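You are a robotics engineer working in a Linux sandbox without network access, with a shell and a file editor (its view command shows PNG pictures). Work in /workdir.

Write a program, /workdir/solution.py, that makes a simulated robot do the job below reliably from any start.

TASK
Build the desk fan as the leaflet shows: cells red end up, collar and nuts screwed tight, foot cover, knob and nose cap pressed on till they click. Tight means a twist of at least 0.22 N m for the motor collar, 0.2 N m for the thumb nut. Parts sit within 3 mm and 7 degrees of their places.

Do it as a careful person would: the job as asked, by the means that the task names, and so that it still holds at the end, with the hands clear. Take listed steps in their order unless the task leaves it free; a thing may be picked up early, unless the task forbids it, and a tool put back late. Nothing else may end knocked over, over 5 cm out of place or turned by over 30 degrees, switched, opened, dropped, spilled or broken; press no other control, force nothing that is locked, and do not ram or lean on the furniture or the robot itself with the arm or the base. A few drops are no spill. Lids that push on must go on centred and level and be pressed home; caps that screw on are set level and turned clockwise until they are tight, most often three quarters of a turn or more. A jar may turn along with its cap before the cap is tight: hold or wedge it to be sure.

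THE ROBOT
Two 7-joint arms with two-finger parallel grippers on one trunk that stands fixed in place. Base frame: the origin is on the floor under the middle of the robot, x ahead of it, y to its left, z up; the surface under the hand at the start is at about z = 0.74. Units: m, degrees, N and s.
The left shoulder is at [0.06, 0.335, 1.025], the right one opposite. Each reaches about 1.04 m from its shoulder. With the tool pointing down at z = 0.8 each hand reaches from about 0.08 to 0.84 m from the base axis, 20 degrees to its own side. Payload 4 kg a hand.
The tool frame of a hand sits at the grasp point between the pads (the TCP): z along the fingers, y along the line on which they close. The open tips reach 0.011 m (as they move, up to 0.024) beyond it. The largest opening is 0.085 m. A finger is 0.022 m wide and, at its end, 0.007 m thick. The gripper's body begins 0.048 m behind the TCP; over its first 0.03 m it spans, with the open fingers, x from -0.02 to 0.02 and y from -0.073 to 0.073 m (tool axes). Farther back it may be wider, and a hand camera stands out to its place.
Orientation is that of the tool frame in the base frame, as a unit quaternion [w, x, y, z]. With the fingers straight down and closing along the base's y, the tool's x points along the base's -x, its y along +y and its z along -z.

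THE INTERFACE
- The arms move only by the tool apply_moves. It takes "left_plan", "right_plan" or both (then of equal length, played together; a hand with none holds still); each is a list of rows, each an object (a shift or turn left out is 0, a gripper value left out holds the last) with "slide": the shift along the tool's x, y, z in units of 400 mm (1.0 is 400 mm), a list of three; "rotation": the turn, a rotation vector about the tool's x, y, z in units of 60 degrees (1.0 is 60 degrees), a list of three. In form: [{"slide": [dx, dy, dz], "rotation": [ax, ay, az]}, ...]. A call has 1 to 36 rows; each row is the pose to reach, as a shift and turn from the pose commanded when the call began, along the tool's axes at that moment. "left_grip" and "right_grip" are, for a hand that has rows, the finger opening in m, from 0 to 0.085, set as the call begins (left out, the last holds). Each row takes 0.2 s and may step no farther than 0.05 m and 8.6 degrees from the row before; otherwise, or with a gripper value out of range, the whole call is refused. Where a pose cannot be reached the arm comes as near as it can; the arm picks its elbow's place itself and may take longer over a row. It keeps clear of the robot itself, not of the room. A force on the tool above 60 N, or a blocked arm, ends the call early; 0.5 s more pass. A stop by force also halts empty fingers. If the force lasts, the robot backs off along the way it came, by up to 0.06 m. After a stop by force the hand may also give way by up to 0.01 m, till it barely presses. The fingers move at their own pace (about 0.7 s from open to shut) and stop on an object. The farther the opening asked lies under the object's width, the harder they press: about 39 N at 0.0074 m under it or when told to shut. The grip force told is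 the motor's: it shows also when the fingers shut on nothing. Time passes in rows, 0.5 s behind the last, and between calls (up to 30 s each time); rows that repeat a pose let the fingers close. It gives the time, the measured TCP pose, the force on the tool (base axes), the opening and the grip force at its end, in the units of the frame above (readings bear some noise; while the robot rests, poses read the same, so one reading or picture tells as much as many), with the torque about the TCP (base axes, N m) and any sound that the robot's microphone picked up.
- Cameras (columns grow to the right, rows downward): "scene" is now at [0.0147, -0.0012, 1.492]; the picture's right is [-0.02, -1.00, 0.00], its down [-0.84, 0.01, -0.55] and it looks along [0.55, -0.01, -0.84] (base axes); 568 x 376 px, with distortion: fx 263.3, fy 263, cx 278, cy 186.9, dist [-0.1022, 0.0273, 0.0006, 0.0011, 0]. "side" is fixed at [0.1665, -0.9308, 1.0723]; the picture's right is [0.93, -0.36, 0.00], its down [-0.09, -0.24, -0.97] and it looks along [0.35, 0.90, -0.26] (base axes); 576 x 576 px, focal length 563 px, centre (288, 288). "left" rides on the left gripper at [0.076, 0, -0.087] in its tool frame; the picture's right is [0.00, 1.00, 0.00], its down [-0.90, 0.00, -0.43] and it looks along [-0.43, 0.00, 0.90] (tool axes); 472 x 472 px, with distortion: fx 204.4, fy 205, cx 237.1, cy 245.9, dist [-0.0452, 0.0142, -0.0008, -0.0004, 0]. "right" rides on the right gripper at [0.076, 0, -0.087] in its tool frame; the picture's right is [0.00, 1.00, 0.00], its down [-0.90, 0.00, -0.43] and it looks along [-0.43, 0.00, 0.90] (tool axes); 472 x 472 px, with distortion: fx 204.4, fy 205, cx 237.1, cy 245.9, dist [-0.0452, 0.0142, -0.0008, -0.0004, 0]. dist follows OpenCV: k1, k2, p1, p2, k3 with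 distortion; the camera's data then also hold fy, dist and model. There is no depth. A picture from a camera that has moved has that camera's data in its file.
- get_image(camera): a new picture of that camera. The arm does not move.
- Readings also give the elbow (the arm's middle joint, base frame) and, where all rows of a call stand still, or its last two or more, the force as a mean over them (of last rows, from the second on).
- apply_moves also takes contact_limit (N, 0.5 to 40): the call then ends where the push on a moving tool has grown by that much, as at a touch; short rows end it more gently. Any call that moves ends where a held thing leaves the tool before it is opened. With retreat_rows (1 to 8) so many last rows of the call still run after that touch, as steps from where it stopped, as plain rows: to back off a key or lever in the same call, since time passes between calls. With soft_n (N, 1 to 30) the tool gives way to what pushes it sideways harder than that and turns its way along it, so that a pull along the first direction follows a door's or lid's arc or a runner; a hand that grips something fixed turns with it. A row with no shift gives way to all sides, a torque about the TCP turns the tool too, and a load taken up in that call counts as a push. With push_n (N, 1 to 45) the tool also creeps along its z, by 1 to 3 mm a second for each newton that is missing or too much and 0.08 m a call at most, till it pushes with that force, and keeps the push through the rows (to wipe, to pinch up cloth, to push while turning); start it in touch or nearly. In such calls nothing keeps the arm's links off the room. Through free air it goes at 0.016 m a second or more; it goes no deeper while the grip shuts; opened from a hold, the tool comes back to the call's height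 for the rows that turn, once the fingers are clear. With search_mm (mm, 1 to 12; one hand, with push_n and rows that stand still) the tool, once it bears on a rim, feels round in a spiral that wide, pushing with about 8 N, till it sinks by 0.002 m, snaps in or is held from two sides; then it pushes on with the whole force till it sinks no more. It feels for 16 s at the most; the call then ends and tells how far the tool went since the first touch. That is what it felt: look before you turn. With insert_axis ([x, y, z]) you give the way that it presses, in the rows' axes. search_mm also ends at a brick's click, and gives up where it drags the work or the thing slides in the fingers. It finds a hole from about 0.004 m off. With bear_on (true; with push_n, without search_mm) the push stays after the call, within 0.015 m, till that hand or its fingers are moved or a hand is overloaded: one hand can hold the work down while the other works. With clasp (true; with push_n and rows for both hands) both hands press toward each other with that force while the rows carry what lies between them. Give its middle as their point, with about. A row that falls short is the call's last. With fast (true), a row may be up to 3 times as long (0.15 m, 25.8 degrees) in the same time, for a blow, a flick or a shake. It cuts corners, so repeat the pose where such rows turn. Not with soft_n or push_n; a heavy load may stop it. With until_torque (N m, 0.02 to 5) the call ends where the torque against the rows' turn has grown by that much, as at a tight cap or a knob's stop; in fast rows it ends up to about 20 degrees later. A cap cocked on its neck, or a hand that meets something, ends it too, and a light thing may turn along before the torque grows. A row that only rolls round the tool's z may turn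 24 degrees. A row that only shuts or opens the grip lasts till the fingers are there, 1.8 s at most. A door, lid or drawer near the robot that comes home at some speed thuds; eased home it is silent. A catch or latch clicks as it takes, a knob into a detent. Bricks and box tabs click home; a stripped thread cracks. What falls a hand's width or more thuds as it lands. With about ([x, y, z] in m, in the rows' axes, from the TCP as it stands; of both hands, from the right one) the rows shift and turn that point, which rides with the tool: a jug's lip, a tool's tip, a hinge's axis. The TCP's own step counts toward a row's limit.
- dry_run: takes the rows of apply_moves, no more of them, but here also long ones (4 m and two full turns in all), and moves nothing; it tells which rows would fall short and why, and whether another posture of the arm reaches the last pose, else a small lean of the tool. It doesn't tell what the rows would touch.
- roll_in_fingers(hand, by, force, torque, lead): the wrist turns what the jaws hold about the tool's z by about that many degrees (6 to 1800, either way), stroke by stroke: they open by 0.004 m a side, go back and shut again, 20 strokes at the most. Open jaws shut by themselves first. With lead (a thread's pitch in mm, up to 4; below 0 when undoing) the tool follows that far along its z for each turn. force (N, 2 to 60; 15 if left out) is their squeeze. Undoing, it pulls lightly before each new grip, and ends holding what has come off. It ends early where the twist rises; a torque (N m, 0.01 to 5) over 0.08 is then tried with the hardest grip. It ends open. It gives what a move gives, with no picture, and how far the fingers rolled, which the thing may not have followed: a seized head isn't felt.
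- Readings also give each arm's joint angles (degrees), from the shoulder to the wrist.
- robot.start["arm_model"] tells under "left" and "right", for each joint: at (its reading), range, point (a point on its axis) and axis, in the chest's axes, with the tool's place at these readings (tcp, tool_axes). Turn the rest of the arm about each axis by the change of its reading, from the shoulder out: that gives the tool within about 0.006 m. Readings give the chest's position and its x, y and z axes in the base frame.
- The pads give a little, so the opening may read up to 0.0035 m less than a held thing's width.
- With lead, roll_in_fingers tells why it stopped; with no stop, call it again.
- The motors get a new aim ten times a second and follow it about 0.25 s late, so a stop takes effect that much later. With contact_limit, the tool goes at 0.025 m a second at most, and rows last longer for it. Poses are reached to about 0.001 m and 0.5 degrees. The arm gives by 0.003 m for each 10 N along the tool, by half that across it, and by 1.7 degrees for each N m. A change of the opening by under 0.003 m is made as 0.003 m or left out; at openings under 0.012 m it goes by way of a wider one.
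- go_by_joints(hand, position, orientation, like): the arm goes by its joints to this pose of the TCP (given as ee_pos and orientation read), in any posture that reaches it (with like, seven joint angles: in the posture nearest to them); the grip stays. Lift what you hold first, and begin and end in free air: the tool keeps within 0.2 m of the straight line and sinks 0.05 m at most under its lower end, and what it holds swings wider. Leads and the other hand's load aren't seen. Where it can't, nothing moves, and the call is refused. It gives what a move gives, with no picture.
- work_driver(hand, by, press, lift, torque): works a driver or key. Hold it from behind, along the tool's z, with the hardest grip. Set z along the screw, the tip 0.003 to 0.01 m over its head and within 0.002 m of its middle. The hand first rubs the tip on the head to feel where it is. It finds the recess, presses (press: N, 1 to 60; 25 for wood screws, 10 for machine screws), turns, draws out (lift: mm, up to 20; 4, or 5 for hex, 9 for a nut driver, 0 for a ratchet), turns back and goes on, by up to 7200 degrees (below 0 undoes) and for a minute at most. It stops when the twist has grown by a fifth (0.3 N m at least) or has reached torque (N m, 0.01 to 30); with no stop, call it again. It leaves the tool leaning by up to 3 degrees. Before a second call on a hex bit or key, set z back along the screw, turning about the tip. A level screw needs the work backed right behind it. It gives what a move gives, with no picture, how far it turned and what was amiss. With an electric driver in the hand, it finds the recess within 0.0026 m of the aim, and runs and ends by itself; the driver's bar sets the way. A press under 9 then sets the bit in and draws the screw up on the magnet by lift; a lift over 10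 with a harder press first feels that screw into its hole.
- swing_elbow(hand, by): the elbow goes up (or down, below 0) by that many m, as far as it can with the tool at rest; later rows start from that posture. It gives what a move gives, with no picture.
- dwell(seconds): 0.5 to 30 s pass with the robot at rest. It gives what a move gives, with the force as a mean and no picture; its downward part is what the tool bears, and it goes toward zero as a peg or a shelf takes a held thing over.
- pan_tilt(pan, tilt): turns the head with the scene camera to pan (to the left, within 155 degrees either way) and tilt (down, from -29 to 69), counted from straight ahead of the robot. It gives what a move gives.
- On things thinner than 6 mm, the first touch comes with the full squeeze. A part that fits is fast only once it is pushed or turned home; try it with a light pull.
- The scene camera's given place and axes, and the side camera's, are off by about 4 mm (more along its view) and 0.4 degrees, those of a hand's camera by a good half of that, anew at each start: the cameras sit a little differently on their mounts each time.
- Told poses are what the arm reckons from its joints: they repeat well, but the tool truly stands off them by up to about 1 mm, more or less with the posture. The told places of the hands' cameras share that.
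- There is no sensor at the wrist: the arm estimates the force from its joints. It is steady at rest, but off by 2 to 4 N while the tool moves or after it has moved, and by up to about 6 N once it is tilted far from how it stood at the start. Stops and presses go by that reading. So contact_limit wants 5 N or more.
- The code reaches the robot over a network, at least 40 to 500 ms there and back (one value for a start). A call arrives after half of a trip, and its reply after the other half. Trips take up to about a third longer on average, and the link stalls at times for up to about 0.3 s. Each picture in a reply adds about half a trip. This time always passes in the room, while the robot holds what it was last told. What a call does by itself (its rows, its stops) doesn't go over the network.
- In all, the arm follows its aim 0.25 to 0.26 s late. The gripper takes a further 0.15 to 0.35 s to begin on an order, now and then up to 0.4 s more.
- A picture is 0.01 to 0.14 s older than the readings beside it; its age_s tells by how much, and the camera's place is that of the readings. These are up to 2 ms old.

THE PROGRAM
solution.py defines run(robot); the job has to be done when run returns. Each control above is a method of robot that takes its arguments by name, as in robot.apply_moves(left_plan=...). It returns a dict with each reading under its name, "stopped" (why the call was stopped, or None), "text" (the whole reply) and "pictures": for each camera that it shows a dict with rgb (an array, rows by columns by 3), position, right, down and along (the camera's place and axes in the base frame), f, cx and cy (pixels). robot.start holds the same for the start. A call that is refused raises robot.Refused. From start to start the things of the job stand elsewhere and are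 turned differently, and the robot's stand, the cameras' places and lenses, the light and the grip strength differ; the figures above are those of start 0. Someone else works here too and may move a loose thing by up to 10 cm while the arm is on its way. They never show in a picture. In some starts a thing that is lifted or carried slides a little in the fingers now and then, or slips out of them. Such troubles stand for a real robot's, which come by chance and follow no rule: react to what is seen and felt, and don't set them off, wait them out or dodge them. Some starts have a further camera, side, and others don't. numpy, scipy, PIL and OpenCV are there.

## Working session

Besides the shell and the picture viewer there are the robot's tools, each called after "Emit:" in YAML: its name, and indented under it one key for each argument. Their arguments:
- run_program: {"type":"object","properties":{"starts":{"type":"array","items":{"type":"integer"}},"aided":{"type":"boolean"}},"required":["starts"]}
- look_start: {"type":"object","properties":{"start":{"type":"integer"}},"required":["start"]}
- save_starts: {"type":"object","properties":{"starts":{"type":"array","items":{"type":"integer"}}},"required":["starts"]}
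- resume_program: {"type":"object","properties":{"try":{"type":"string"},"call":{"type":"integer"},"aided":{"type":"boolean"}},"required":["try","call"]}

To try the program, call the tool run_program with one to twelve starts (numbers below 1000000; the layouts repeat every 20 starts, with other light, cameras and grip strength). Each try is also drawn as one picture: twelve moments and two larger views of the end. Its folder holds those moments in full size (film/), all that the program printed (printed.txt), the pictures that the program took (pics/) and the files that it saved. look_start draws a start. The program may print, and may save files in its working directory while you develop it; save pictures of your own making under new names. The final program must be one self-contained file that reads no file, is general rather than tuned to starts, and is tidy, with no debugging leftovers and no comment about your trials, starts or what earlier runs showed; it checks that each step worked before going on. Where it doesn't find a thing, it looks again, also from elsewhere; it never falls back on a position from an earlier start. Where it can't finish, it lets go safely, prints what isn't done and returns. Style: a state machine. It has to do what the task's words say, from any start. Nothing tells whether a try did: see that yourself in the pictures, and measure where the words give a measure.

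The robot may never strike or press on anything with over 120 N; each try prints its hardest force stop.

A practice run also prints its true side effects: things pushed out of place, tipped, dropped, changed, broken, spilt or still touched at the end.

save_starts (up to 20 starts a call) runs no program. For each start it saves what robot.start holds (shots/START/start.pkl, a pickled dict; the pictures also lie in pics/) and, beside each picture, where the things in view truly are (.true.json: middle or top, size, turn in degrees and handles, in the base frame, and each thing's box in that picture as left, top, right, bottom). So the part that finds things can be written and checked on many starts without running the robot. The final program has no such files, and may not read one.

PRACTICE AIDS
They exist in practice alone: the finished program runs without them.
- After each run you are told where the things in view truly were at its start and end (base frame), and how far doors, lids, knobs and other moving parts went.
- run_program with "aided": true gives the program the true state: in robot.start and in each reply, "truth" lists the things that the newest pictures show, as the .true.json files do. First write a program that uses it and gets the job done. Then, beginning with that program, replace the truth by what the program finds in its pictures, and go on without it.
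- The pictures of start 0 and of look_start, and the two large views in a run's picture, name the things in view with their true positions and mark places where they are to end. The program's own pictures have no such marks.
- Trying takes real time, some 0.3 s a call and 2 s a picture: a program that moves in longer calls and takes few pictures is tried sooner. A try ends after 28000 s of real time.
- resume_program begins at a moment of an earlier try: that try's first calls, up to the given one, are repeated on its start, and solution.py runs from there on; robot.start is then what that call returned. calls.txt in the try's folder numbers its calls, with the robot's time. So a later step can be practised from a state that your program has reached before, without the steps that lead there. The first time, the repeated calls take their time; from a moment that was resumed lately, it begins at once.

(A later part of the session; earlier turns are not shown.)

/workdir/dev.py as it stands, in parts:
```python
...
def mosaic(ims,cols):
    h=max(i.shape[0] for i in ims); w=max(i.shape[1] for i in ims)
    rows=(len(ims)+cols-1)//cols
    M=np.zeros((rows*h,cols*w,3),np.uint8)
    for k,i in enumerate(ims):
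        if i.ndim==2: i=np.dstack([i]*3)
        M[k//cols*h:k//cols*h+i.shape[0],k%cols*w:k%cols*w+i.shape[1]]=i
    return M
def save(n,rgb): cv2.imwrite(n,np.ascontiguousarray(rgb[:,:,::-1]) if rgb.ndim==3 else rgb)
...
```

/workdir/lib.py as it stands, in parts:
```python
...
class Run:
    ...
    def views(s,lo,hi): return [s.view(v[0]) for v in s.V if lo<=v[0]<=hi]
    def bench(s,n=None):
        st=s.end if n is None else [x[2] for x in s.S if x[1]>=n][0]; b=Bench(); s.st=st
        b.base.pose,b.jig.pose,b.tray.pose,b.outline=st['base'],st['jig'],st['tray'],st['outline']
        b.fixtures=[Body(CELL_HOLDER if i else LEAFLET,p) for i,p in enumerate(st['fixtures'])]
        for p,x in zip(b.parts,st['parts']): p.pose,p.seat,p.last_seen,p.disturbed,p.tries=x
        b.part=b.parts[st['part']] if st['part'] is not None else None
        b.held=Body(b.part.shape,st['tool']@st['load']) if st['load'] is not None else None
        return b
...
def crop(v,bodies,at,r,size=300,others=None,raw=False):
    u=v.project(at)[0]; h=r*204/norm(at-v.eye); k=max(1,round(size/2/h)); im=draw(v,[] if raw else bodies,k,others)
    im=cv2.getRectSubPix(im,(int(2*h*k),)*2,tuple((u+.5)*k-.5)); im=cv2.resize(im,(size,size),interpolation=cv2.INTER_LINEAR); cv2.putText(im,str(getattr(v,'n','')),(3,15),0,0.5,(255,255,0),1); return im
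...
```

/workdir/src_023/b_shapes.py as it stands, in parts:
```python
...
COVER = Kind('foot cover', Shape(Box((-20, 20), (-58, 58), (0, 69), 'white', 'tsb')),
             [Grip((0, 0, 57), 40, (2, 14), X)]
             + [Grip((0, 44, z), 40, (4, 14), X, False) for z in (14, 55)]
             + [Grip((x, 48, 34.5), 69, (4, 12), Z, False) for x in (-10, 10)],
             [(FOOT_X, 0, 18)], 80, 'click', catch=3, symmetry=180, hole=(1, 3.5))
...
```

```bash
cd /workdir; cat src/z_dev.py lib.py lg.py ov.py res.py mk.sh ed.py; ls runs | tail -15
```

```text
# ================= DEV =================
import time as _time, pickle as _pickle, traceback as _tb, builtins as _b
np.set_printoptions(suppress=True, linewidth=200, precision=2)
_T0 = _time.time(); _RESUME = None; _LOG = None; _J = None
def _log(*a):
    global _LOG
    if _LOG is None: _LOG = open('log.txt', 'w')
    _b.print(*a, file=_LOG, flush=True)
def print(*a): _log('>>', *a); (_b.print(*a) if 'in its place' not in str(a[0]) else None)
def _pp(T): return 'None' if T is None else f'{(T[:3,3]*1e3).round(1)} t{angle(T[:3,2],Z):.1f} y{bearing(T[:3,0]):.0f}'
_NAMES = {'motor':'desk fan motor','cell':'blue cell','rotor':'white fan rotor','drum':'fan drum','bush':'orange bush'}
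class _Robot:
    def __init__(s, r): s._r = r; s.start = r.start; s.Refused = r.Refused; s.n = 0; s.truth = r.start.get('truth') or []; s.t = 0
    def __getattr__(s, name):
        f = getattr(s._r, name)
        def g(**kw):
            s.n += 1; r = f(**kw); s.t = r.get('time_s', s.t)
            if name == 'swing_elbow': _log('      swing', kw, r['stopped'], r[kw['hand'] + '_joint angles'])
            if name == 'get_image': s.truth = r.get('truth') or []
            h = 'left' if 'left_plan' in kw else 'right'
            opts = {k: (round(v, 4) if isinstance(v, float) else v) for k, v in kw.items() if not k.endswith('plan') and k != 'insert_axis'}
            if name == 'apply_moves' and opts.get('contact_limit') in (25, 40) and not r['stopped']: _PUSH.append(f"{r[h + '_ee_pos'][2]*1e3:.1f}/{r[h + '_contact_force'][2]:.0f}{r.get('heard') or ''}")
            elif name == 'apply_moves' and (r['stopped'] or r.get('heard') or 'out of reach' in r['text'] or set(opts) - {h + '_grip', 'until_torque'}):
                _log(f'      #{s.n}', len(kw[h + '_plan']), opts, (np.array(r[h + '_ee_pos']) * 1e3).round(1), 'w', r[h + '_grip_width'], 'F', r[h + '_contact_force'], 'T', r[h + '_torque'], r.get('heard') or '', (r['stopped'] or '').replace(' (right hand)','').replace(' (left hand)','').split(';')[0][11:130], *[x for x in r['text'].split('\n') if ('search_mm' in opts and 'since' in x) or 'out of reach' in x])
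            return r
        return g
def _truth(kind, point):
    c = [t for t in _J.robot.truth if t['name'] == _NAMES.get(kind.name, kind.name)]
    if not c: return ''
    t = min(c, key=lambda t: norm(np.array(t['centre']) - point))
    return f"TRUTH d={((point - t['centre'])*1e3).round(1)} tilt {t['tilt']} yaw {t['yaw']} z {t['foot_top_z']}"
def _s(x): return f'{_pp(x.pose)} c{x.colour:.2f} e{x.edges:.2f} n{x.count} h{x.hole} m{x.merit:.2f}'
def _wrap(cls, name, after):
    f = getattr(cls, name)
    def g(self, *a, **k):
        t = _time.time(); r = f(self, *a, **k); after(self, r, _time.time() - t, *a, **k); return r
    g.__name__ = name; setattr(cls, name, g)
def _dump(tag, obj):
    with open(f'{tag}_{_J.robot.n}.pkl', 'wb') as f: _pickle.dump(obj, f)
def _benchstate(b):
    return dict(base=b.base.pose, jig=b.jig.pose, tray=b.tray.pose, fixtures=[x.pose for x in b.fixtures], outline=b.outline, parts=[(p.pose, p.seat, p.last_seen, p.disturbed, p.tries) for p in b.parts],
                cams={a.side: (a.camera.mount_error, a.camera.table_tone) for a in _J.arms}, views=_VIEWS, part=b.parts.index(_J.part) if _J.part else None,
                load=_J.arm.load.pose if _J.arm.load else None, tool=_J.arm.pose, side=_J.arm.side)
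_VIEWS = []; _STATES = []
_wrap(Arm, 'view', lambda s, r, t: _VIEWS.append((_J.robot.n, s.side, s.pose, s.width)))
_wrap(Bench, 'search', lambda s, r, t, p, v, *a, **k: _log(f'   search {p.kind.name} {t:.1f}s:', ' | '.join(_s(x) for x in r[:5])))
_wrap(Bench, 'locate', lambda s, r, t, p, v: _log(f'   locate {p.kind.name}', r and _s(s.sighting(p, p.pose, v)), r and _truth(p.kind, p.middle)))
_wrap(Bench, 'still_there', lambda s, r, t, p, v, e: _log('   still', r, _s(s.sighting(p, p.pose, [v])), _truth(p.kind, p.middle)))
_wrap(Bench, 'fit_base', lambda s, r, t, v, *a, **k: _log('   base', (s.base.pose[:3, 3] * 1e3).round(1), round(bearing(s.base.pose[:3, 0]), 2), np.round(edge_support(s.assembly(), v, [s.jig, *a]), 2)))
_wrap(Bench, 'fit_mount', lambda s, r, t, c, v: _log(f'   mount {t:.1f}s', (s.base.pose[:3, 3] * 1e3).round(1), round(bearing(s.base.pose[:3, 0]), 2), np.round(edge_support([s.base], v, [s.jig]), 2), (c.mount_error[:3, 3] * 1e3).round(1), turn_of(c.mount_error[:3, :3]), c.table_tone))
def _load(s, r, t, v, *a): _log('   load', (apply(s.arm.load.pose, s.plan.grip.centre) * 1e3).round(1), turn_of((s.arm.load.pose @ s.plan.hold)[:3, :3]).round(1), 'w', s.arm.width, np.round(edge_support([s.arm.held], [v], []), 2), _truth(s.part.kind, s.arm.held.middle))
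_wrap(Job, 'fit_load', _load)
_wrap(Job, 'load_has_slid', lambda s, r, t, v: (r or t > 0.5) and (_log(f'   slid? {r} {t:.1f}s'), _load(s, r, t, v)))
_un = Arm.untwist
def _untwist(s, o):
    w, T, F, z, e = s.width, s.reading[s.side + '_torque'], s.force, s.pose[2, 3], turn_of(s.pose[:3, :3] @ s.aim[:3, :3].T)[2]; p = s.pose; r = _un(s, o)
    _log(f'   untwist {r:.2f} #{_J.robot.n} w {w*1e3:.1f} T {T[2]:.2f}>{s.reading[s.side + "_torque"][2]:.2f} F {F} dF {F - s.force} z {z*1e3:.1f} lag {e:.2f} spring {turn_of(s.pose[:3, :3] @ p[:3, :3].T)[2]:.2f} tw {s.twist(s.pose):.0f}')
    return r
Arm.untwist = _untwist
MOST_SECONDS = 3200
_wrap(Arm, 'push', lambda s, r, t, f: _log(f'   push {f}: clicks {s.clicks}', _PUSH[:], _PUSH.clear() or ''))
_PUSH = []
def _plan(s, r, t):
    p = s.plan
    if r.__name__ in ('look', 'choose', 'rake'): return _log(f'   plan {t:.1f}s none')
    a = p.arm
    _log(f'   plan {t:.1f}s {a.side} seat {p.seat} cost {p.cost:.1f} w{p.grip.width*1e3:.0f} tip {(apply(p.hold, fingertip(p.grip.width)*Z)*1e3).round(1)}', *[f'| lean {angle((x.pose@p.hold)[:3,2],-Z):.0f} tw {a.twist(x.pose@p.hold):.0f} op {x.opening*1e3:.0f} fall {x.fall*1e3:.1f} c {x.cost:.1f} {_pp(x.pose)}' for x in (p.start, p.goal)])
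_wrap(Job, 'make_plan', _plan); _wrap(Job, 'new_goal', _plan)
def _check(s, r, t):
    p = s.part; x = max((s.bench.sighting(p, raised(p.pose, h * MM), s.views, LEANING) for h in (0, 3, 6)), key=lambda x: x.merit)
    _log('   check', r.__name__, _s(x), 'off', ((apply(x.pose, p.shape.middle) - p.middle) * 1e3).round(1), _truth(p.kind, p.middle))
_wrap(Job, 'check', _check)
def _state(name):
    f = getattr(Job, name)
    def g(self):
        _log(f'{name.upper()} {self.part.kind.name if self.part else ""} #{self.robot.n} t={self.robot.t:.0f} r={_time.time()-_T0:.0f}', f'gap {self.gap()*1e3:.1f}' if self.arm.load and name in ('release', 'press', 'screw', 'back_off') else '')
        if self.bench.outline is not None: _STATES.append((name, self.robot.n, {**_benchstate(self.bench), 'views': len(_VIEWS)}))
        if name in ('look', 'dropped') and self.bench.outline is not None: _pickle.dump((_VIEWS, _STATES, _benchstate(self.bench)), open('states.pkl', 'wb'))
        return f(self)
    g.__name__ = name; setattr(Job, name, g)
for _n in 'survey look rake search make_plan pick carry put_down dropped back_off insert press press_with_tips new_goal screw release check'.split(): _state(_n)
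def run(robot):
    global _J
    t = _time.time(); rb = _Robot(robot)
    if _RESUME: rb.start = {**robot.start, 'pictures': {s: {**p, 'rgb': np.zeros((472, 472, 3), np.uint8)} for s, p in _RESUME['pics'].items()}}; rb.n = _RESUME['n']
    _J = job = Job(rb)
    if _RESUME:
        st, b = _RESUME['st'], job.bench
        b.base.pose, b.jig.pose, b.tray.pose, b.outline = st['base'], st['jig'], st['tray'], st['outline']
        b.fixtures = [Body(CELL_HOLDER if i else LEAFLET, p) for i, p in enumerate(st['fixtures'])]
        for p, x in zip(b.parts, st['parts']): p.pose, p.seat, p.last_seen, p.disturbed, p.tries = x; p.tries = 0
        for a in job.arms: a.camera.mount_error, a.camera.table_tone = st['cams'][a.side]
        job.arm = job.arms[st['side'] == 'right']; job.part = b.parts[st['part']]; job.survey = job.look
        for p in b.parts:
            if p.seat is not None: p.pose = p.pose @ frame((0, 0, b.seat(p.kind, p.seat)[2, 3] - p.pose[2, 3]))
    try:
        try: job.work()
        except GiveUp as reason: print('Giving up:', reason)
        job.finish()
    except Exception: print(_tb.format_exc()[-900:])
    _pickle.dump((_VIEWS, _STATES, _benchstate(job.bench)), open('states.pkl', 'wb')); print(f'real {_time.time()-t:.0f}s')
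import glob,json,time,sys,pickle
exec(''.join(open(f).read() for f in sorted(glob.glob('/workdir/src/[a-g]_*.py'))))
import dev
np.set_printoptions(suppress=True,linewidth=170,precision=2)
def mkview(cam,f,w=0.085):
    p=dev.loadcam(f); v=View(cam,p)
    Rm=np.array([[0,1,0],[-0.902,0,-0.4317],[-0.4317,0,0.902]]).T
    v.fingers=Body(hand_shape(w),v.told@inverse(frame(CAMERA,Rm))); return v
def draw(v,bodies,k=1,others=None,col=(255,0,255),im=None):
    im=cv2.resize(v.rgb.astype(np.uint8),None,fx=k,fy=k,interpolation=cv2.INTER_CUBIC) if im is None else im
    for b in bodies:
        if b.pose is None: continue
        eye=apply(inverse(b.pose),v.eye); L=[]
        for s in b.shape.solids:
            e=s.edges
            if not any(x.edges for x in b.shape.solids): s.edges='tb'
            L+=s.outline(eye); s.edges=e
            
        P=apply(b.pose,np.vstack(L)[:,:3]); P=P[v.shows(P,[x for x in (others or bodies) if x.pose is not None])]
        for u in (v.project(P)+.5)*k-.5: im[int(round(u[1])),int(round(u[0]))]=col
    return im
def pp(T): return f'{(T[:3,3]*1e3).round(1)} t{angle(T[:3,2],Z):.0f} y{bearing(T[:3,0]):.0f}'
class Run:
    def __init__(s,name):
        s.d=glob.glob(f'/workdir/runs/{name}*')[0] if not name.count('_') else f'/workdir/runs/{name}'
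        s.V,s.S,s.end=pickle.load(open(s.d+'/states.pkl','rb')); s.cams={}
        for side in ('left','right'):
            c=Camera(dev.loadcam(glob.glob(f'{s.d}/pics/*_{side}.png')[0])); c.mount_error,c.table_tone=s.end['cams'][side]; s.cams[side]=c
    def view(s,n):
        n,side,tool,w=[v for v in s.V if v[0]==n][0]
        k=[v[0] for v in s.V if v[1]==side].index(n); fs=sorted(glob.glob(f'{s.d}/pics/*_{side}.png'),key=lambda f:int(f.split('/')[-1].split('_')[0])); fs=fs[len(fs)-sum(v[1]==side for v in s.V):]
        v=View(s.cams[side],dev.loadcam(fs[k]),Body(hand_shape(w),tool)); v.n=n; return v
    def views(s,lo,hi): return [s.view(v[0]) for v in s.V if lo<=v[0]<=hi]
    def bench(s,n=None):
        st=s.end if n is None else [x[2] for x in s.S if x[1]>=n][0]; b=Bench(); s.st=st
        b.base.pose,b.jig.pose,b.tray.pose,b.outline=st['base'],st['jig'],st['tray'],st['outline']
        b.fixtures=[Body(CELL_HOLDER if i else LEAFLET,p) for i,p in enumerate(st['fixtures'])]
        for p,x in zip(b.parts,st['parts']): p.pose,p.seat,p.last_seen,p.disturbed,p.tries=x
        b.part=b.parts[st['part']] if st['part'] is not None else None
        b.held=Body(b.part.shape,st['tool']@st['load']) if st['load'] is not None else None
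        return b
def ss(x): return f'{pp(x.pose)} c{x.colour:.2f} e{x.edges:.2f} n{x.count} h{x.hole} m{x.merit:.2f}'
def crop(v,bodies,at,r,size=300,others=None,raw=False):
    u=v.project(at)[0]; h=r*204/norm(at-v.eye); k=max(1,round(size/2/h)); im=draw(v,[] if raw else bodies,k,others)
    im=cv2.getRectSubPix(im,(int(2*h*k),)*2,tuple((u+.5)*k-.5)); im=cv2.resize(im,(size,size),interpolation=cv2.INTER_LINEAR); cv2.putText(im,str(getattr(v,'n','')),(3,15),0,0.5,(255,255,0),1); return im
class FakeRobot:
    def __init__(s,run):
        s.start={'pictures':{k:dev.loadcam(glob.glob(f'{run.d}/pics/*_{k}.png')[0]) for k in('left','right')}}
        for k in('left','right'): s.start[k+'_orientation']=[0,0,1,0]; s.start[k+'_ee_pos']=[.4,0,1]; s.start[k+'_grip_width']=.085
    class Refused(Exception): pass
# lg.py RUN from_pattern_or_call [nlines] : compact log
import sys,re
L=open(f'/workdir/runs/{sys.argv[1]}/log.txt').read().split('\n'); a=sys.argv[2]; n=int(sys.argv[3]) if len(sys.argv)>3 else 40
i=next(k for k,l in enumerate(L) if (a.isdigit() and (m:=re.search(r'#(\d+)',l)) and int(m.group(1))>=int(a)) or (not a.isdigit() and re.search(a,l)))
i=max(0,i-(int(sys.argv[4]) if len(sys.argv)>4 else 0))
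for l in L[i:i+n]:
    l=re.sub(r' +',' ',l).replace('[ ','[').replace(' ]',']').replace("{'contact_limit': ",'{c').replace('the force on the tool changed by as much as was asked','touch').replace('the torque grew by the amount asked','torque')
    l=re.sub(r' r=\d+','',l); l=re.sub(r' T \[[^]]*\]','',l) if 'until' not in l else l
    l=re.sub(r"(push \d+: clicks \d) \[('[^']*').*('[^']*', '[^']*')\]",r'\1 \2..\3',l)
    print(l[:int(sys.argv[5]) if len(sys.argv)>5 else 210])
# ov.py RUN lo hi [state_n] [radius]: overlay of the model on the views
exec(open('lib.py').read())
r=Run(sys.argv[1]); lo,hi=int(sys.argv[2]),int(sys.argv[3]); b=r.bench(int(sys.argv[4]) if len(sys.argv)>4 and sys.argv[4]!='-' else hi)
B=b.bodies()+([b.held] if b.held else [])
if len(sys.argv)>5:
    at=b.held.middle if b.held else b.part.last_seen
    ims=[crop(v,B,at,float(sys.argv[5]),380,raw=raw) for raw in (1,0) for v in r.views(lo,hi)]; dev.save('v/a.png',dev.mosaic(ims,max(2,len(ims)//2)))
else:
    ims=[draw(v,B)[:400] for v in r.views(lo,hi)]
    for i,v in zip(ims,r.views(lo,hi)): cv2.putText(i,str(v.n),(3,15),0,0.5,(255,255,0),1)
    dev.save('v/a.png',dev.mosaic(ims,4))
# res.py RUN call [extra.py]: solution.py that resumes at the LOOK state that began at this call
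import sys,glob,pickle,base64,json,subprocess
d='runs/'+sys.argv[1]; V,S,end=pickle.load(open(d+'/states.pkl','rb')); n=int(sys.argv[2])
st=[x for x in S if x[1]==n and x[0]=='look'][0][2]
pics={s:json.load(open(glob.glob(f'{d}/pics/*_{s}.json')[0])) if glob.glob(f'{d}/pics/*_{s}.json') else json.load(open(glob.glob(f"runs/*_{sys.argv[1].split('_')[1]}/pics/000_{s}.json")[0])) for s in ('left','right')}
open('/tmp/res.py','w').write(f"import base64\n_RESUME=_pickle.loads(base64.b64decode({base64.b64encode(pickle.dumps(dict(st=st,n=n,pics=pics)))!r}))\n")
subprocess.run(['sh','mk.sh','/tmp/res.py',*sys.argv[3:]])
cd /workdir; cat src/[a-g]_*.py src/z_dev.py $@ > solution.py; python -c "import solution" && wc -l solution.py
def sub(f,a,b,n=1):
    import glob
    f=glob.glob(f'/workdir/src/{f}_*.py')[0] if len(f)==1 else f
    s=open(f).read(); assert a in s,(f,a[:60]); open(f,'w').write(s.replace(a,b,n))
def cut(f,a,b,new):
    import glob
    f=glob.glob(f'/workdir/src/{f}_*.py')[0] if len(f)==1 else f
    s=open(f).read(); i=s.index(a); j=s.index(b,i+1) if b else len(s); open(f,'w').write(s[:i]+new+s[j:])
022_start4
022_start8
022_start9
023_start20
023_start21
023_start22
023_start23
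023_start25
023_start27
023_start30
023_start31
023_start34
023_start37
023_start38
023_start39
```

```bash
cd /workdir; python lg.py 023_start22 'LOOK foot cover' 150 0 170
```

```text
LOOK foot cover #167 t=410 
 locate foot cover [530.1 273. 758.9] t89.6 y-163 c0.96 e0.93 n387 h0 m0.89 TRUTH d=[1.5 -0.7 -0.8] tilt 90 yaw -93.0 z [0.74, 0.78]
MAKE_PLAN foot cover #172 t=421 
 plan 6.5s left seat None cost 4.2 w69 tip [-1.5 39.5 34.5] | lean 45 tw 65 op 83 fall 0.0 c 1.9 [530.1 273. 758.9] t89.6 y17 | lean 45 tw -80 op 83 fall 0.0 c 2.2 [594.7
PICK foot cover #172 t=421 
 still True [530. 273. 759.3] t89.5 y7 c0.92 e0.73 n254 h0 m0.67 TRUTH d=[1.4 -0.8 -0.5] tilt 90 yaw -93.0 z [0.74, 0.78]
 #175 7 {c8} [566.7 322.4 772.9] w 0.0853 F [-2.1, -1.0, 1.8] 
 load [-1.1 0.8 5.8] [0.1 0.2 1.] w 0.0687 [0.7 239.] TRUTH d=[1.5 -2.2 -0.4] tilt 90 yaw -93.0 z [0.74, 0.78]
CARRY foot cover #178 t=437 
 swing {'hand': 'left', 'by': 0.017487210139999626} None [-14.9, 57.5, 13.3, 83.0, -52.4, 75.6, -32.3]
 load [-0.8 -0. 6.1] [1. 0.5 -0.1] w 0.0687 [0.9 254.] TRUTH d=[1.8 -0.4 -1.4] tilt 91 yaw -167.0 z [0.755, 0.872]
 slid? False 0.6s
 load [-0.8 -0. 6.1] [1. 0.5 -0.1] w 0.0687 [0.9 254.] TRUTH d=[1.8 -0.4 -1.4] tilt 91 yaw -167.0 z [0.755, 0.872]
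PUT_DOWN foot cover #181 t=445 
 #182 6 {c6} [558.5 286. 849.6] w 0.0687 F [-0.5, 0.1, 4.4] 
LOOK foot cover #183 t=448 
 search foot cover 8.2s: [534.5 256.1 798.1] t90.1 y137 c0.70 e0.43 n387 h1.0 m0.34 | [691.9 467.7 809.] t180.0 y0 c0.82 e0.28 n234 h0 m0.22
 locate foot cover [594.9 291.7 797.3] t90.5 y-61 c0.77 e0.89 n288 h-1.0 m0.58 TRUTH d=[1.7 -0.2 -1.] tilt 90 yaw 29.0 z [0.74, 0.856]
MAKE_PLAN foot cover #188 t=457 
 plan 0.2s left seat 0 cost 4.1 w40 tip [0. -11.3 47.4] | lean 61 tw 70 op 54 fall 0.0 c 3.3 [594.9 291.7 797.3] t90.5 y-61 | lean 30 tw -31 op 54 fall 0.0 c 0.8 [405.6 -
PICK foot cover #188 t=457 
 swing {'hand': 'left', 'by': 0.036625301590234305} None [-10.6, 26.7, -23.1, 108.3, -163.7, -40.5, 165.4]
 still True [594.9 291.4 797.1] t90.4 y-61 c0.92 e0.52 n240 h0 m0.48 TRUTH d=[1.8 -0.4 -1.1] tilt 90 yaw 29.0 z [0.74, 0.856]
 #192 18 {c8} [536.7 258. 796.4] w 0.054 F [-1.4, 1.9, 0.8] 
 load [5. 1.2 9.6] [0.7 -0.2 0.2] w 0.04 [0.81 225.] TRUTH d=[2.3 -0.6 -1.3] tilt 90 yaw 121.0 z [0.74, 0.856]
CARRY foot cover #195 t=480 
 swing {'hand': 'left', 'by': 0.20513033301755165} None [84.1, 77.3, 66.3, 132.7, -170.0, 16.9, 81.3]
 load [4.3 1.4 13.1] [0.8 -0.5 0.] w 0.04 [0.61 224.] TRUTH d=[-0.9 3.1 -4.] tilt 179 yaw 89.0 z [0.852, 0.922]
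 slid? True 0.6s
 load [4.3 1.4 13.1] [0.8 -0.5 0.] w 0.04 [0.61 224.] TRUTH d=[-0.9 3.1 -4.] tilt 179 yaw 89.0 z [0.852, 0.922]
>> The foot cover has slid in the fingers.
NEW_GOAL foot cover #198 t=491 
 plan 0.0s left seat 0 cost 4.1 w40 tip [-1.3 -8.2 51.2] | lean 61 tw 70 op 54 fall 0.0 c 3.3 [594.9 291.7 797.3] t90.5 y-61 | lean 29 tw -31 op 54 fall 0.0 c 0.8 [405.6 
CARRY foot cover #198 t=491 
 swing {'hand': 'left', 'by': 0.04611738140586168} None [65.0, 60.2, 21.9, 39.9, -0.5, 105.9, 40.5]
 load [4.6 1.6 13.1] [-0.1 -0.1 -0.2] w 0.04 [0.58 224.] TRUTH d=[-1.6 2.9 -3.7] tilt 180 yaw 89.0 z [0.855, 0.924]
 slid? False 0.7s
 load [4.6 1.6 13.1] [-0.1 -0.1 -0.2] w 0.04 [0.58 224.] TRUTH d=[-1.6 2.9 -3.7] tilt 180 yaw 89.0 z [0.855, 0.924]
 base [511.1 -91.3 739.7] -0.39 [0.69 830.]
INSERT foot cover #201 t=495 
 #203 23 {c6} [408.1 -93.1 905.] w 0.04 F [2.2, 0.8, 3.2] row 4: touch
 #204 2 {'push_n': 8, 'search_mm': 4} [408.2 -93.1 904.9] w 0.04 F [-1.2, 0.6, 7.9] the left tool went since the first touch: [-0.0001, 0.0001, 0.0]
 #206 21 {c6} [408. -92.8 905.2] w 0.04 F [0.9, 0.3, 2.4] row 3: touch
 #207 2 {'push_n': 20, 'search_mm': 4} [407.8 -93.2 905.] w 0.04 F [1.4, 0.6, 6.9] the left tool went since the first touch: [-0.0006, -0.0003, 0.0]
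 #209 21 {c6} [407.8 -93.2 905.1] w 0.04 F [1.0, 1.5, 2.1] row 3: touch
BACK_OFF foot cover #209 t=538 gap 76.7
CARRY foot cover #210 t=539 
 load [4.2 1.5 13.4] [-0.3 -0.1 -0.] w 0.04 [0.6 224.] TRUTH d=[-1.1 3.7 -3.7] tilt 179 yaw 89.0 z [0.855, 0.925]
 base [511.2 -91.3 739.6] -0.38 [0.68 839.]
INSERT foot cover #212 t=541 
 #214 23 {c6} [407.6 -93.9 905.2] w 0.04 F [0.0, 1.2, -0.1] row 4: touch
 #215 2 {'push_n': 8, 'search_mm': 4} [406.6 -93.9 905.] w 0.04 F [0.2, -0.9, 6.9] the left tool went since the first touch: [-0.0011, 0.0, 0.0]
 #217 21 {c6} [407. -94.2 905.1] w 0.04 F [-0.7, 1.1, 3.2] row 3: touch
 #218 2 {'push_n': 20, 'search_mm': 4} [406.3 -93.6 905.] w 0.04 F [1.2, 1.1, 5.7] the left tool went since the first touch: [0.0, 0.0001, 0.0]
 #220 21 {c6} [406.1 -92.9 905.2] w 0.04 F [1.2, 0.6, 0.8] row 3: touch
BACK_OFF foot cover #220 t=583 gap 76.9
CARRY foot cover #221 t=585 
 load [3.8 1.2 13.5] [-0.4 -0. -0.] w 0.04 [0.59 224.] TRUTH d=[-0.7 4.1 -3.1] tilt 180 yaw 90.0 z [0.854, 0.924]
 base [511.3 -91.1 739.9] -0.4 [0.69 832.]
INSERT foot cover #223 t=586 
 #225 23 {c6} [407.8 -93.7 904.9] w 0.04 F [0.9, 1.7, 0.4] row 5: touch
 #226 2 {'push_n': 8, 'search_mm': 4} [407.8 -93.4 904.8] w 0.04 F [-0.2, 0.2, 6.8] the left tool went since the first touch: [0.0003, 0.0003, 0.0]
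 #228 21 {c6} [407.2 -93.6 905.] w 0.04 F [0.4, -1.3, 0.1] row 3: touch
 #229 2 {'push_n': 20, 'search_mm': 4} [406.8 -92.7 904.9] w 0.04 F [1.0, -1.4, 7.7] the left tool went since the first touch: [-0.0001, 0.0007, 0.0]
 #231 21 {c6} [407.4 -91.1 904.1] w 0.04 F [-0.5, 0.1, -1.5] row 3: touch
BACK_OFF foot cover #231 t=629 gap 75.6
NEW_GOAL foot cover #232 t=630 
 plan 0.1s left seat None cost 4.1 w40 tip [-1.1 -7.6 51.3] | lean 61 tw 70 op 54 fall 0.0 c 3.3 [594.9 291.7 797.3] t90.5 y-61 | lean 29 tw -6 op 54 fall 0.0 c 3.1 [584.
CARRY foot cover #232 t=630 
 load [5.4 0.5 12.3] [-0.1 -0.4 0.6] w 0.04 [0.46 227.] TRUTH d=[-2.1 -0.5 -1.4] tilt 178 yaw 165.0 z [0.754, 0.827]
PUT_DOWN foot cover #234 t=637 
 #235 6 {c6} [586.9 264.1 810.5] w 0.04 F [1.0, -1.4, 0.5] row 6: touch
LOOK foot cover #236 t=641 
 locate foot cover [588.7 263.7 739.6] t0.2 y-105 c0.78 e0.85 n340 h0.0 m0.66 TRUTH d=[1.6 -0.3 0.1] tilt 180 yaw 165.0 z [0.74, 0.809]
MAKE_PLAN foot cover #241 t=648 
 plan 0.1s left seat 0 cost 0.1 w40 tip [0. 0. 43.] | lean 0 tw -7 op 54 fall 0.0 c 0.0 [588.7 263.7 739.6] t0.2 y75 | lean 0 tw -40 op 54 fall 0.0 c 0.1 [406.3 -90.4 757
PICK foot cover #241 t=648 
 still True [588.7 263.7 739.4] t0.3 y75 c0.60 e0.73 n239 h1.0 m0.51 TRUTH d=[1.5 -0.3 -0.1] tilt 180 yaw 165.0 z [0.74, 0.809]
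 #244 8 {c8} [587.9 263.8 804.4] w 0.054 F [2.3, 0.3, -1.5] 
 load [0.3 0.7 8.3] [0.1 0.1 -0.3] w 0.04 [0.85 180.] TRUTH d=[1.1 -0.7 -1.2] tilt 180 yaw 165.0 z [0.74, 0.809]
CARRY foot cover #247 t=657 
 load [-0.1 0.7 15.3] [0.8 -0.3 -0.5] w 0.04 [0.49 186.] TRUTH d=[0.1 -0.3 -7.6] tilt 180 yaw 90.0 z [0.852, 0.922]
 load [-0.8 -0.6 8.8] [0.1 0.4 -0.1] w 0.04 [0.86 165.] TRUTH d=[1.1 0.1 -1.1] tilt 180 yaw 90.0 z [0.852, 0.922]
 slid? True 1.3s
 load [-0.8 -0.6 8.8] [0.1 0.4 -0.1] w 0.04 [0.86 165.] TRUTH d=[1.1 0.1 -1.1] tilt 180 yaw 90.0 z [0.852, 0.922]
>> The foot cover has slid in the fingers.
NEW_GOAL foot cover #249 t=664 
 plan 0.0s left seat 0 cost 0.1 w40 tip [-0.6 -0.7 43.7] | lean 0 tw -7 op 54 fall 0.0 c 0.0 [588.7 263.7 739.6] t0.2 y75 | lean 0 tw -39 op 54 fall 0.0 c 0.1 [406.3 -90.
CARRY foot cover #249 t=664 
 load [-0.5 -0.6 8.9] [0.1 -0.1 0.1] w 0.04 [0.84 165.] TRUTH d=[0.7 -0.5 -1.1] tilt 180 yaw 90.0 z [0.852, 0.922]
 base [511.6 -91.6 739.7] -0.32 [0.82 673.]
INSERT foot cover #251 t=666 
 #253 23 {c6} [406.7 -92.3 887.4] w 0.04 F [-0.6, 0.6, 0.0] row 8: touch
 #254 2 {'push_n': 8, 'search_mm': 4} [407. -92.3 887.3] w 0.04 F [-0.1, 0.9, 7.5] the left tool went since the first touch: [0.0, 0.0, -0.0001]
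 #256 18 {c6} [406.9 -91.4 887.2] w 0.04 F [0.8, 0.7, -1.1] row 3: touch
 #257 2 {'push_n': 20, 'search_mm': 4} [406.2 -90.8 887.3] w 0.04 F [-0.8, 1.0, 7.2] the left tool went since the first touch: [-0.0007, 0.0007, -0.0001]
 #259 18 {c6} [404.9 -90.3 887.3] w 0.04 F [-0.4, 1.1, 0.6] row 3: touch
BACK_OFF foot cover #259 t=710 gap 63.8
NEW_GOAL foot cover #260 t=711 
 plan 0.0s left seat None cost 0.1 w40 tip [-0.6 -0.5 43.7] | lean 0 tw -7 op 54 fall 0.0 c 0.0 [588.7 263.7 739.6] t0.2 y75 | lean 0 tw 23 op 54 fall 0.0 c 2.5 [584.8 26
CARRY foot cover #260 t=711 
 load [-1.3 -0.5 20.9] [-0.5 0.6 0.2] w 0.04 [0.63 228.] TRUTH d=[-0. 0.1 -6.7] tilt 179 yaw -165.0 z [0.749, 0.82]
 slid? True 0.2s
 load [-1.3 -0.5 20.9] [-0.5 0.6 0.2] w 0.04 [0.63 228.] TRUTH d=[-0. 0.1 -6.7] tilt 179 yaw -165.0 z [0.749, 0.82]
>> The foot cover has slid in the fingers.
NEW_GOAL foot cover #262 t=718 
 plan 0.0s left seat None cost 0.1 w40 tip [-0.5 -1.2 55.7] | lean 1 tw -6 op 54 fall 0.0 c 0.0 [588.7 263.7 739.6] t0.2 y75 | lean 1 tw 23 op 54 fall 0.0 c 2.5 [584.8 26
CARRY foot cover #262 t=718 
 load [-1. -0.1 20.9] [-0.3 0.2 -0.] w 0.04 [0.65 239.] TRUTH d=[0.3 -0.7 -6.5] tilt 179 yaw -165.0 z [0.76, 0.831]
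PUT_DOWN foot cover #264 t=720 
 #265 6 {c6} [586.1 263.4 815.2] w 0.04 F [1.0, 1.0, -0.1] 
LOOK foot cover #266 t=723 
 locate foot cover [585.3 263.6 739.2] t0.2 y105 c0.80 e0.83 n427 h0.0 m0.67 TRUTH d=[1.3 -0.5 -0.3] tilt 180 yaw -165.0 z [0.74, 0.809]
MAKE_PLAN foot cover #271 t=730 
 plan 0.1s left seat 0 cost 0.1 w40 tip [0. 0. 43.] | lean 0 tw 23 op 54 fall 0.0 c 0.0 [585.3 263.6 739.2] t0.2 y-75 | lean 0 tw -39 op 54 fall 0.0 c 0.1 [406.6 -91. 757
PICK foot cover #271 t=730 
 still True [585.2 263.5 739.] t0.3 y-75 c0.67 e0.73 n239 h-1.0 m0.42 TRUTH d=[1.1 -0.6 -0.5] tilt 180 yaw -165.0 z [0.74, 0.809]
 #274 7 {c8} [584.8 263.3 804.3] w 0.054 F [-0.8, 1.4, 0.5] 
 load [-0.3 1. 8.8] [0.4 -0.2 0.4] w 0.04 [0.9 180.] TRUTH d=[0.8 -0.7 -1.5] tilt 180 yaw -165.0 z [0.74, 0.809]
CARRY foot cover #277 t=740 
 load [-1.6 1. 14.9] [1.1 0.4 0.2] w 0.04 [0.64 185.] TRUTH d=[-0.8 0.4 -7.] tilt 180 yaw 90.0 z [0.852, 0.922]
 slid? True 0.3s
 load [-1.6 1. 14.9] [1.1 0.4 0.2] w 0.04 [0.64 185.] TRUTH d=[-0.8 0.4 -7.] tilt 180 yaw 90.0 z [0.852, 0.922]
>> The foot cover has slid in the fingers.
NEW_GOAL foot cover #279 t=746 
 plan 0.0s left seat 0 cost 0.1 w40 tip [-0.8 1.6 49.7] | lean 1 tw 22 op 54 fall 0.0 c 0.0 [585.3 263.6 739.2] t0.2 y-75 | lean 1 tw -40 op 54 fall 0.0 c 0.2 [406.6 -91.
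CARRY foot cover #279 t=746 
 load [-2. 1. 14.9] [0.4 0.2 0.] w 0.04 [0.68 185.] TRUTH d=[-0.4 0.9 -7.3] tilt 179 yaw 89.0 z [0.857, 0.928]
 base [511.4 -91.5 739.5] -0.33 [0.78 698.]
INSERT foot cover #281 t=748 
 #283 23 {c6} [408.7 -93.7 887.7] w 0.04 F [0.6, 1.8, 0.7] row 9: touch
 #284 2 {'push_n': 8, 'search_mm': 4} [409.7 -92.1 887.6] w 0.04 F [1.2, -0.2, 8.0] the left tool went since the first touch: [0.001, 0.0012, 0.0001]
 #286 17 {c6} [409.5 -90.7 887.2] w 0.04 F [0.1, 0.5, 1.1] row 3: touch
 #287 2 {'push_n': 20, 'search_mm': 4} [409.6 -90.5 887.4] w 0.04 F [-0.7, 2.3, 9.1] the left tool went since the first touch: [-0.0005, 0.0003, 0.0001]
 #289 17 {c6} [409.1 -90.2 887.3] w 0.04 F [-2.1, 0.8, 1.4] row 3: touch
BACK_OFF foot cover #289 t=792 gap 57.9
CARRY foot cover #290 t=793 
 load [-2. 0.8 14.9] [0.5 0.8 -0.2] w 0.04 [0.73 185.] TRUTH d=[-0.1 0.6 -7.8] tilt 178 yaw 90.0 z [0.858, 0.93]
 base [511.4 -91.4 739.4] -0.33 [0.79 706.]
INSERT foot cover #292 t=795 
 #294 23 {c6} [407.7 -93.7 887.4] w 0.04 F [1.2, 0.1, 1.4] row 9: touch
 #295 2 {'push_n': 8, 'search_mm': 4} [408. -93.3 886.8] w 0.04 F [0.3, 1.5, 7.2] the left tool went since the first touch: [-0.0007, 0.0001, -0.0002]
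 #297 16 {c6} [407.6 -92.5 886.9] w 0.04 F [0.1, 0.1, 1.7] row 3: touch
 #298 2 {'push_n': 20, 'search_mm': 4} [407.8 -93.7 886.5] w 0.04 F [-0.6, 0.6, 7.6] the left tool went since the first touch: [0.0005, -0.0004, -0.0002]
 #300 16 {c6} [407.5 -94. 886.3] w 0.04 F [2.5, 0.1, 2.0] row 3: touch
BACK_OFF foot cover #300 t=838 gap 57.1
CARRY foot cover #301 t=840 
 load [-1.8 0.7 17.9] [0.5 1.4 -0.3] w 0.04 [0.7 211.] TRUTH d=[-0.3 0.2 -7.2] tilt 178 yaw 90.0 z [0.854, 0.926]
 slid? True 0.2s
 load [-1.8 0.7 17.9] [0.5 1.4 -0.3] w 0.04 [0.7 211.] TRUTH d=[-0.3 0.2 -7.2] tilt 178 yaw 90.0 z [0.854, 0.926]
```

```bash
cd /workdir; cat > /tmp/a.py <<'E'
exec(open('lib.py').read())
r=Run('023_start22')
ims=[]
for lo,hi,n in ((167,175,172),(183,192,188),(236,244,241),(266,274,271)):
    b=r.bench(n); p=b.parts[[x.kind for x in b.parts].index(COVER)]
    vs=r.views(lo,hi)
    for v in vs[:3]:
        ims.append(crop(v,[p],p.middle,0.09,330,raw=True))
dev.save('v/a.png',dev.mosaic(ims,3))
E
python /tmp/a.py; grep -h "locate foot" runs/023_*/log.txt | awk '{print $0}' | cut -c1-150 | head -50
```

```text
   locate foot cover [656.7 341.5 759.1] t90.1 y-146 c0.93 e0.93 n432 h1.0 m0.99 TRUTH d=[ 1.6 -1.1 -1. ] tilt 90 yaw -42.0 z [0.74, 0.78]
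   locate foot cover [666.8 322.9 797.5] t90.4 y-75 c0.91 e0.87 n241 h1.0 m0.91 TRUTH d=[ 1.5 -1.  -0.7] tilt 90 yaw -165.0 z [0.74, 0.856]
   locate foot cover [788.7 300.7 759.1] t89.9 y-51 c0.94 e0.75 n450 h1.0 m0.81 TRUTH d=[-0.5 -0.7 -0.8] tilt 90 yaw -146.0 z [0.74, 0.78]
   locate foot cover [805.7 343.7 796.8] t90.3 y-74 c0.91 e0.89 n252 h1.0 m0.93 TRUTH d=[-0.5  0.3 -1.4] tilt 90 yaw 16.0 z [0.74, 0.856]
   locate foot cover [530.1 273.  758.9] t89.6 y-163 c0.96 e0.93 n387 h0 m0.89 TRUTH d=[ 1.5 -0.7 -0.8] tilt 90 yaw -93.0 z [0.74, 0.78]
   locate foot cover [594.9 291.7 797.3] t90.5 y-61 c0.77 e0.89 n288 h-1.0 m0.58 TRUTH d=[ 1.7 -0.2 -1. ] tilt 90 yaw 29.0 z [0.74, 0.856]
   locate foot cover [588.7 263.7 739.6] t0.2 y-105 c0.78 e0.85 n340 h0.0 m0.66 TRUTH d=[ 1.6 -0.3  0.1] tilt 180 yaw 165.0 z [0.74, 0.809]
   locate foot cover [585.3 263.6 739.2] t0.2 y105 c0.80 e0.83 n427 h0.0 m0.67 TRUTH d=[ 1.3 -0.5 -0.3] tilt 180 yaw -165.0 z [0.74, 0.809]
   locate foot cover [684.4 319.8 758.3] t89.8 y-114 c0.93 e0.75 n459 h1.0 m0.79 TRUTH d=[-1.1 -1.5 -1.6] tilt 90 yaw -168.0 z [0.74, 0.78]
   locate foot cover [481.4 -47.8 797.1] t89.2 y-149 c0.74 e0.62 n345 h1.0 m0.53 TRUTH d=[-1.1  0.9 -0.4] tilt 90 yaw -59.0 z [0.74, 0.856]
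   locate foot cover [680.9 307.9 759.4] t89.9 y10 c0.93 e0.83 n455 h1.0 m0.88 TRUTH d=[-1.1 -0.4 -0.6] tilt 90 yaw -147.0 z [0.74, 0.78]
   locate foot cover [688.  306.8 759.4] t89.7 y-87 c0.86 e0.76 n459 h1.0 m0.76 TRUTH d=[-1.1  0.3 -0.4] tilt 90 yaw 180.0 z [0.74, 0.78]
   locate foot cover [686.  362.4 759.2] t90.1 y-122 c0.92 e0.78 n949 h0 m0.71 TRUTH d=[-0.2 -0.  -0.8] tilt 90 yaw -176.0 z [0.74, 0.78]
   locate foot cover [654.3 330.5 796.1] t89.7 y90 c0.70 e0.87 n258 h1.0 m0.69 TRUTH d=[-0.2 -0.4 -1.7] tilt 90 yaw 180.0 z [0.74, 0.856]
   locate foot cover [ 418.5 -136.   797.8] t90.0 y15 c0.79 e0.85 n345 h1.0 m0.77 TRUTH d=[-1.4 -0.3 -0.2] tilt 90 yaw -75.0 z [0.74, 0.856]
   locate foot cover [ 436.9 -202.3  797.7] t90.0 y-164 c0.77 e0.82 n345 h1.0 m0.73 TRUTH d=[-1.4 -0.1 -0.3] tilt 90 yaw -75.0 z [0.74, 0.856]
   locate foot cover [751.4 283.  758.5] t89.6 y100 c0.86 e0.82 n459 h1.0 m0.81 TRUTH d=[ 0.2  0.2 -1.2] tilt 90 yaw 12.0 z [0.74, 0.78]
   locate foot cover [793.3 243.7 797. ] t90.4 y-106 c0.89 e0.92 n253 h1.0 m0.93 TRUTH d=[ 0.1  0.2 -1.2] tilt 90 yaw 165.0 z [0.74, 0.856]
   locate foot cover [907.2 213.4 759. ] t89.8 y-64 c0.92 e0.84 n459 h1.0 m0.89 TRUTH d=[ 0.4  1.6 -0.9] tilt 90 yaw -172.0 z [0.74, 0.78]
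   locate foot cover [907.  213.4 759.3] t89.6 y-94 c0.93 e0.84 n922 h0 m0.78 TRUTH d=[ 0.2  1.6 -0.4] tilt 90 yaw -172.0 z [0.74, 0.78]
   locate foot cover [838.5 255.3 797.4] t90.3 y-75 c0.92 e0.88 n279 h1.0 m0.94 TRUTH d=[ 0.2  1.2 -0.8] tilt 90 yaw 15.0 z [0.74, 0.856]
   locate foot cover [858.9 265.1 758.2] t90.1 y-58 c0.90 e0.83 n452 h1.0 m0.85 TRUTH d=[-0.8  1.2 -1.9] tilt 90 yaw 26.0 z [0.74, 0.78]
   locate foot cover [889.6 203.5 758.6] t89.8 y-84 c0.94 e0.85 n1068 h0 m0.80 TRUTH d=[-0.7  1.4 -1.3] tilt 90 yaw 26.0 z [0.74, 0.78]
   locate foot cover [843.9 228.5 796.3] t90.1 y120 c0.80 e0.86 n302 h1.0 m0.78 TRUTH d=[-0.2  1.8 -1.7] tilt 90 yaw 30.0 z [0.74, 0.856]
   locate foot cover [ 426.8 -165.7  797.1] t89.6 y150 c0.81 e0.91 n294 h0 m0.74 TRUTH d=[ 1.  -0.8 -0.7] tilt 90 yaw 60.0 z [0.74, 0.856]
   locate foot cover [785.6 353.5 760. ] t90.0 y-111 c0.94 e0.79 n459 h1.0 m0.85 TRUTH d=[ 2.1 -0.6 -0. ] tilt 90 yaw -75.0 z [0.74, 0.78]
   locate foot cover [785.4 353.7 760.1] t90.1 y-111 c0.93 e0.77 n449 h1.0 m0.83 TRUTH d=[ 1.9 -0.4  0.1] tilt 90 yaw -75.0 z [0.74, 0.78]
   locate foot cover [783.  372.7 759.9] t90.0 y-80 c0.93 e0.55 n1044 h0 m0.51 TRUTH d=[ 2.3 -0.7 -0.1] tilt 90 yaw -77.0 z [0.74, 0.78]
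   locate foot cover [782.7 372.8 758.9] t90.2 y-120 c0.93 e0.72 n426 h1.0 m0.77 TRUTH d=[ 2.  -0.5 -1.2] tilt 90 yaw -77.0 z [0.74, 0.78]
   locate foot cover [782.5 372.8 759.5] t90.2 y-112 c0.94 e0.84 n420 h1.0 m0.91 TRUTH d=[ 1.8 -0.4 -0.6] tilt 90 yaw -77.0 z [0.74, 0.78]
   locate foot cover [ 597.5 -223.5  796.9] t89.7 y-165 c0.65 e0.31 n345 h1.0 m0.23 TRUTH d=[ 3.8  0.9 -0.9] tilt 90 yaw 106.0 z [0.74, 0.856]
   locate foot cover [699.9 330.6 739.3] t0.2 y133 c0.91 e0.89 n450 h1.0 m0.94 TRUTH d=[ 1.9 -0.5 -0.2] tilt 0 yaw 44.0 z [0.74, 0.809]
   locate foot cover [649.2 188.3 760. ] t90.3 y156 c0.95 e0.93 n389 h1.0 m1.02 TRUTH d=[ 0.5 -1.2 -0.2] tilt 90 yaw -113.0 z [0.74, 0.78]
   locate foot cover [642.5 176.9 797.6] t90.3 y-135 c0.93 e0.94 n268 h1.0 m1.01 TRUTH d=[ 0.1 -1.6 -0.6] tilt 90 yaw 135.0 z [0.74, 0.856]
   locate foot cover [801.5 272.4 759. ] t90.0 y-113 c0.95 e0.88 n438 h1.0 m0.95 TRUTH d=[ 0.2 -1.  -1. ] tilt 90 yaw -125.0 z [0.74, 0.78]
   locate foot cover [549.4  43.1 797.1] t90.3 y-134 c0.91 e0.90 n277 h1.0 m0.93 TRUTH d=[ 0.8 -0.8 -1.2] tilt 90 yaw -45.0 z [0.74, 0.856]
```

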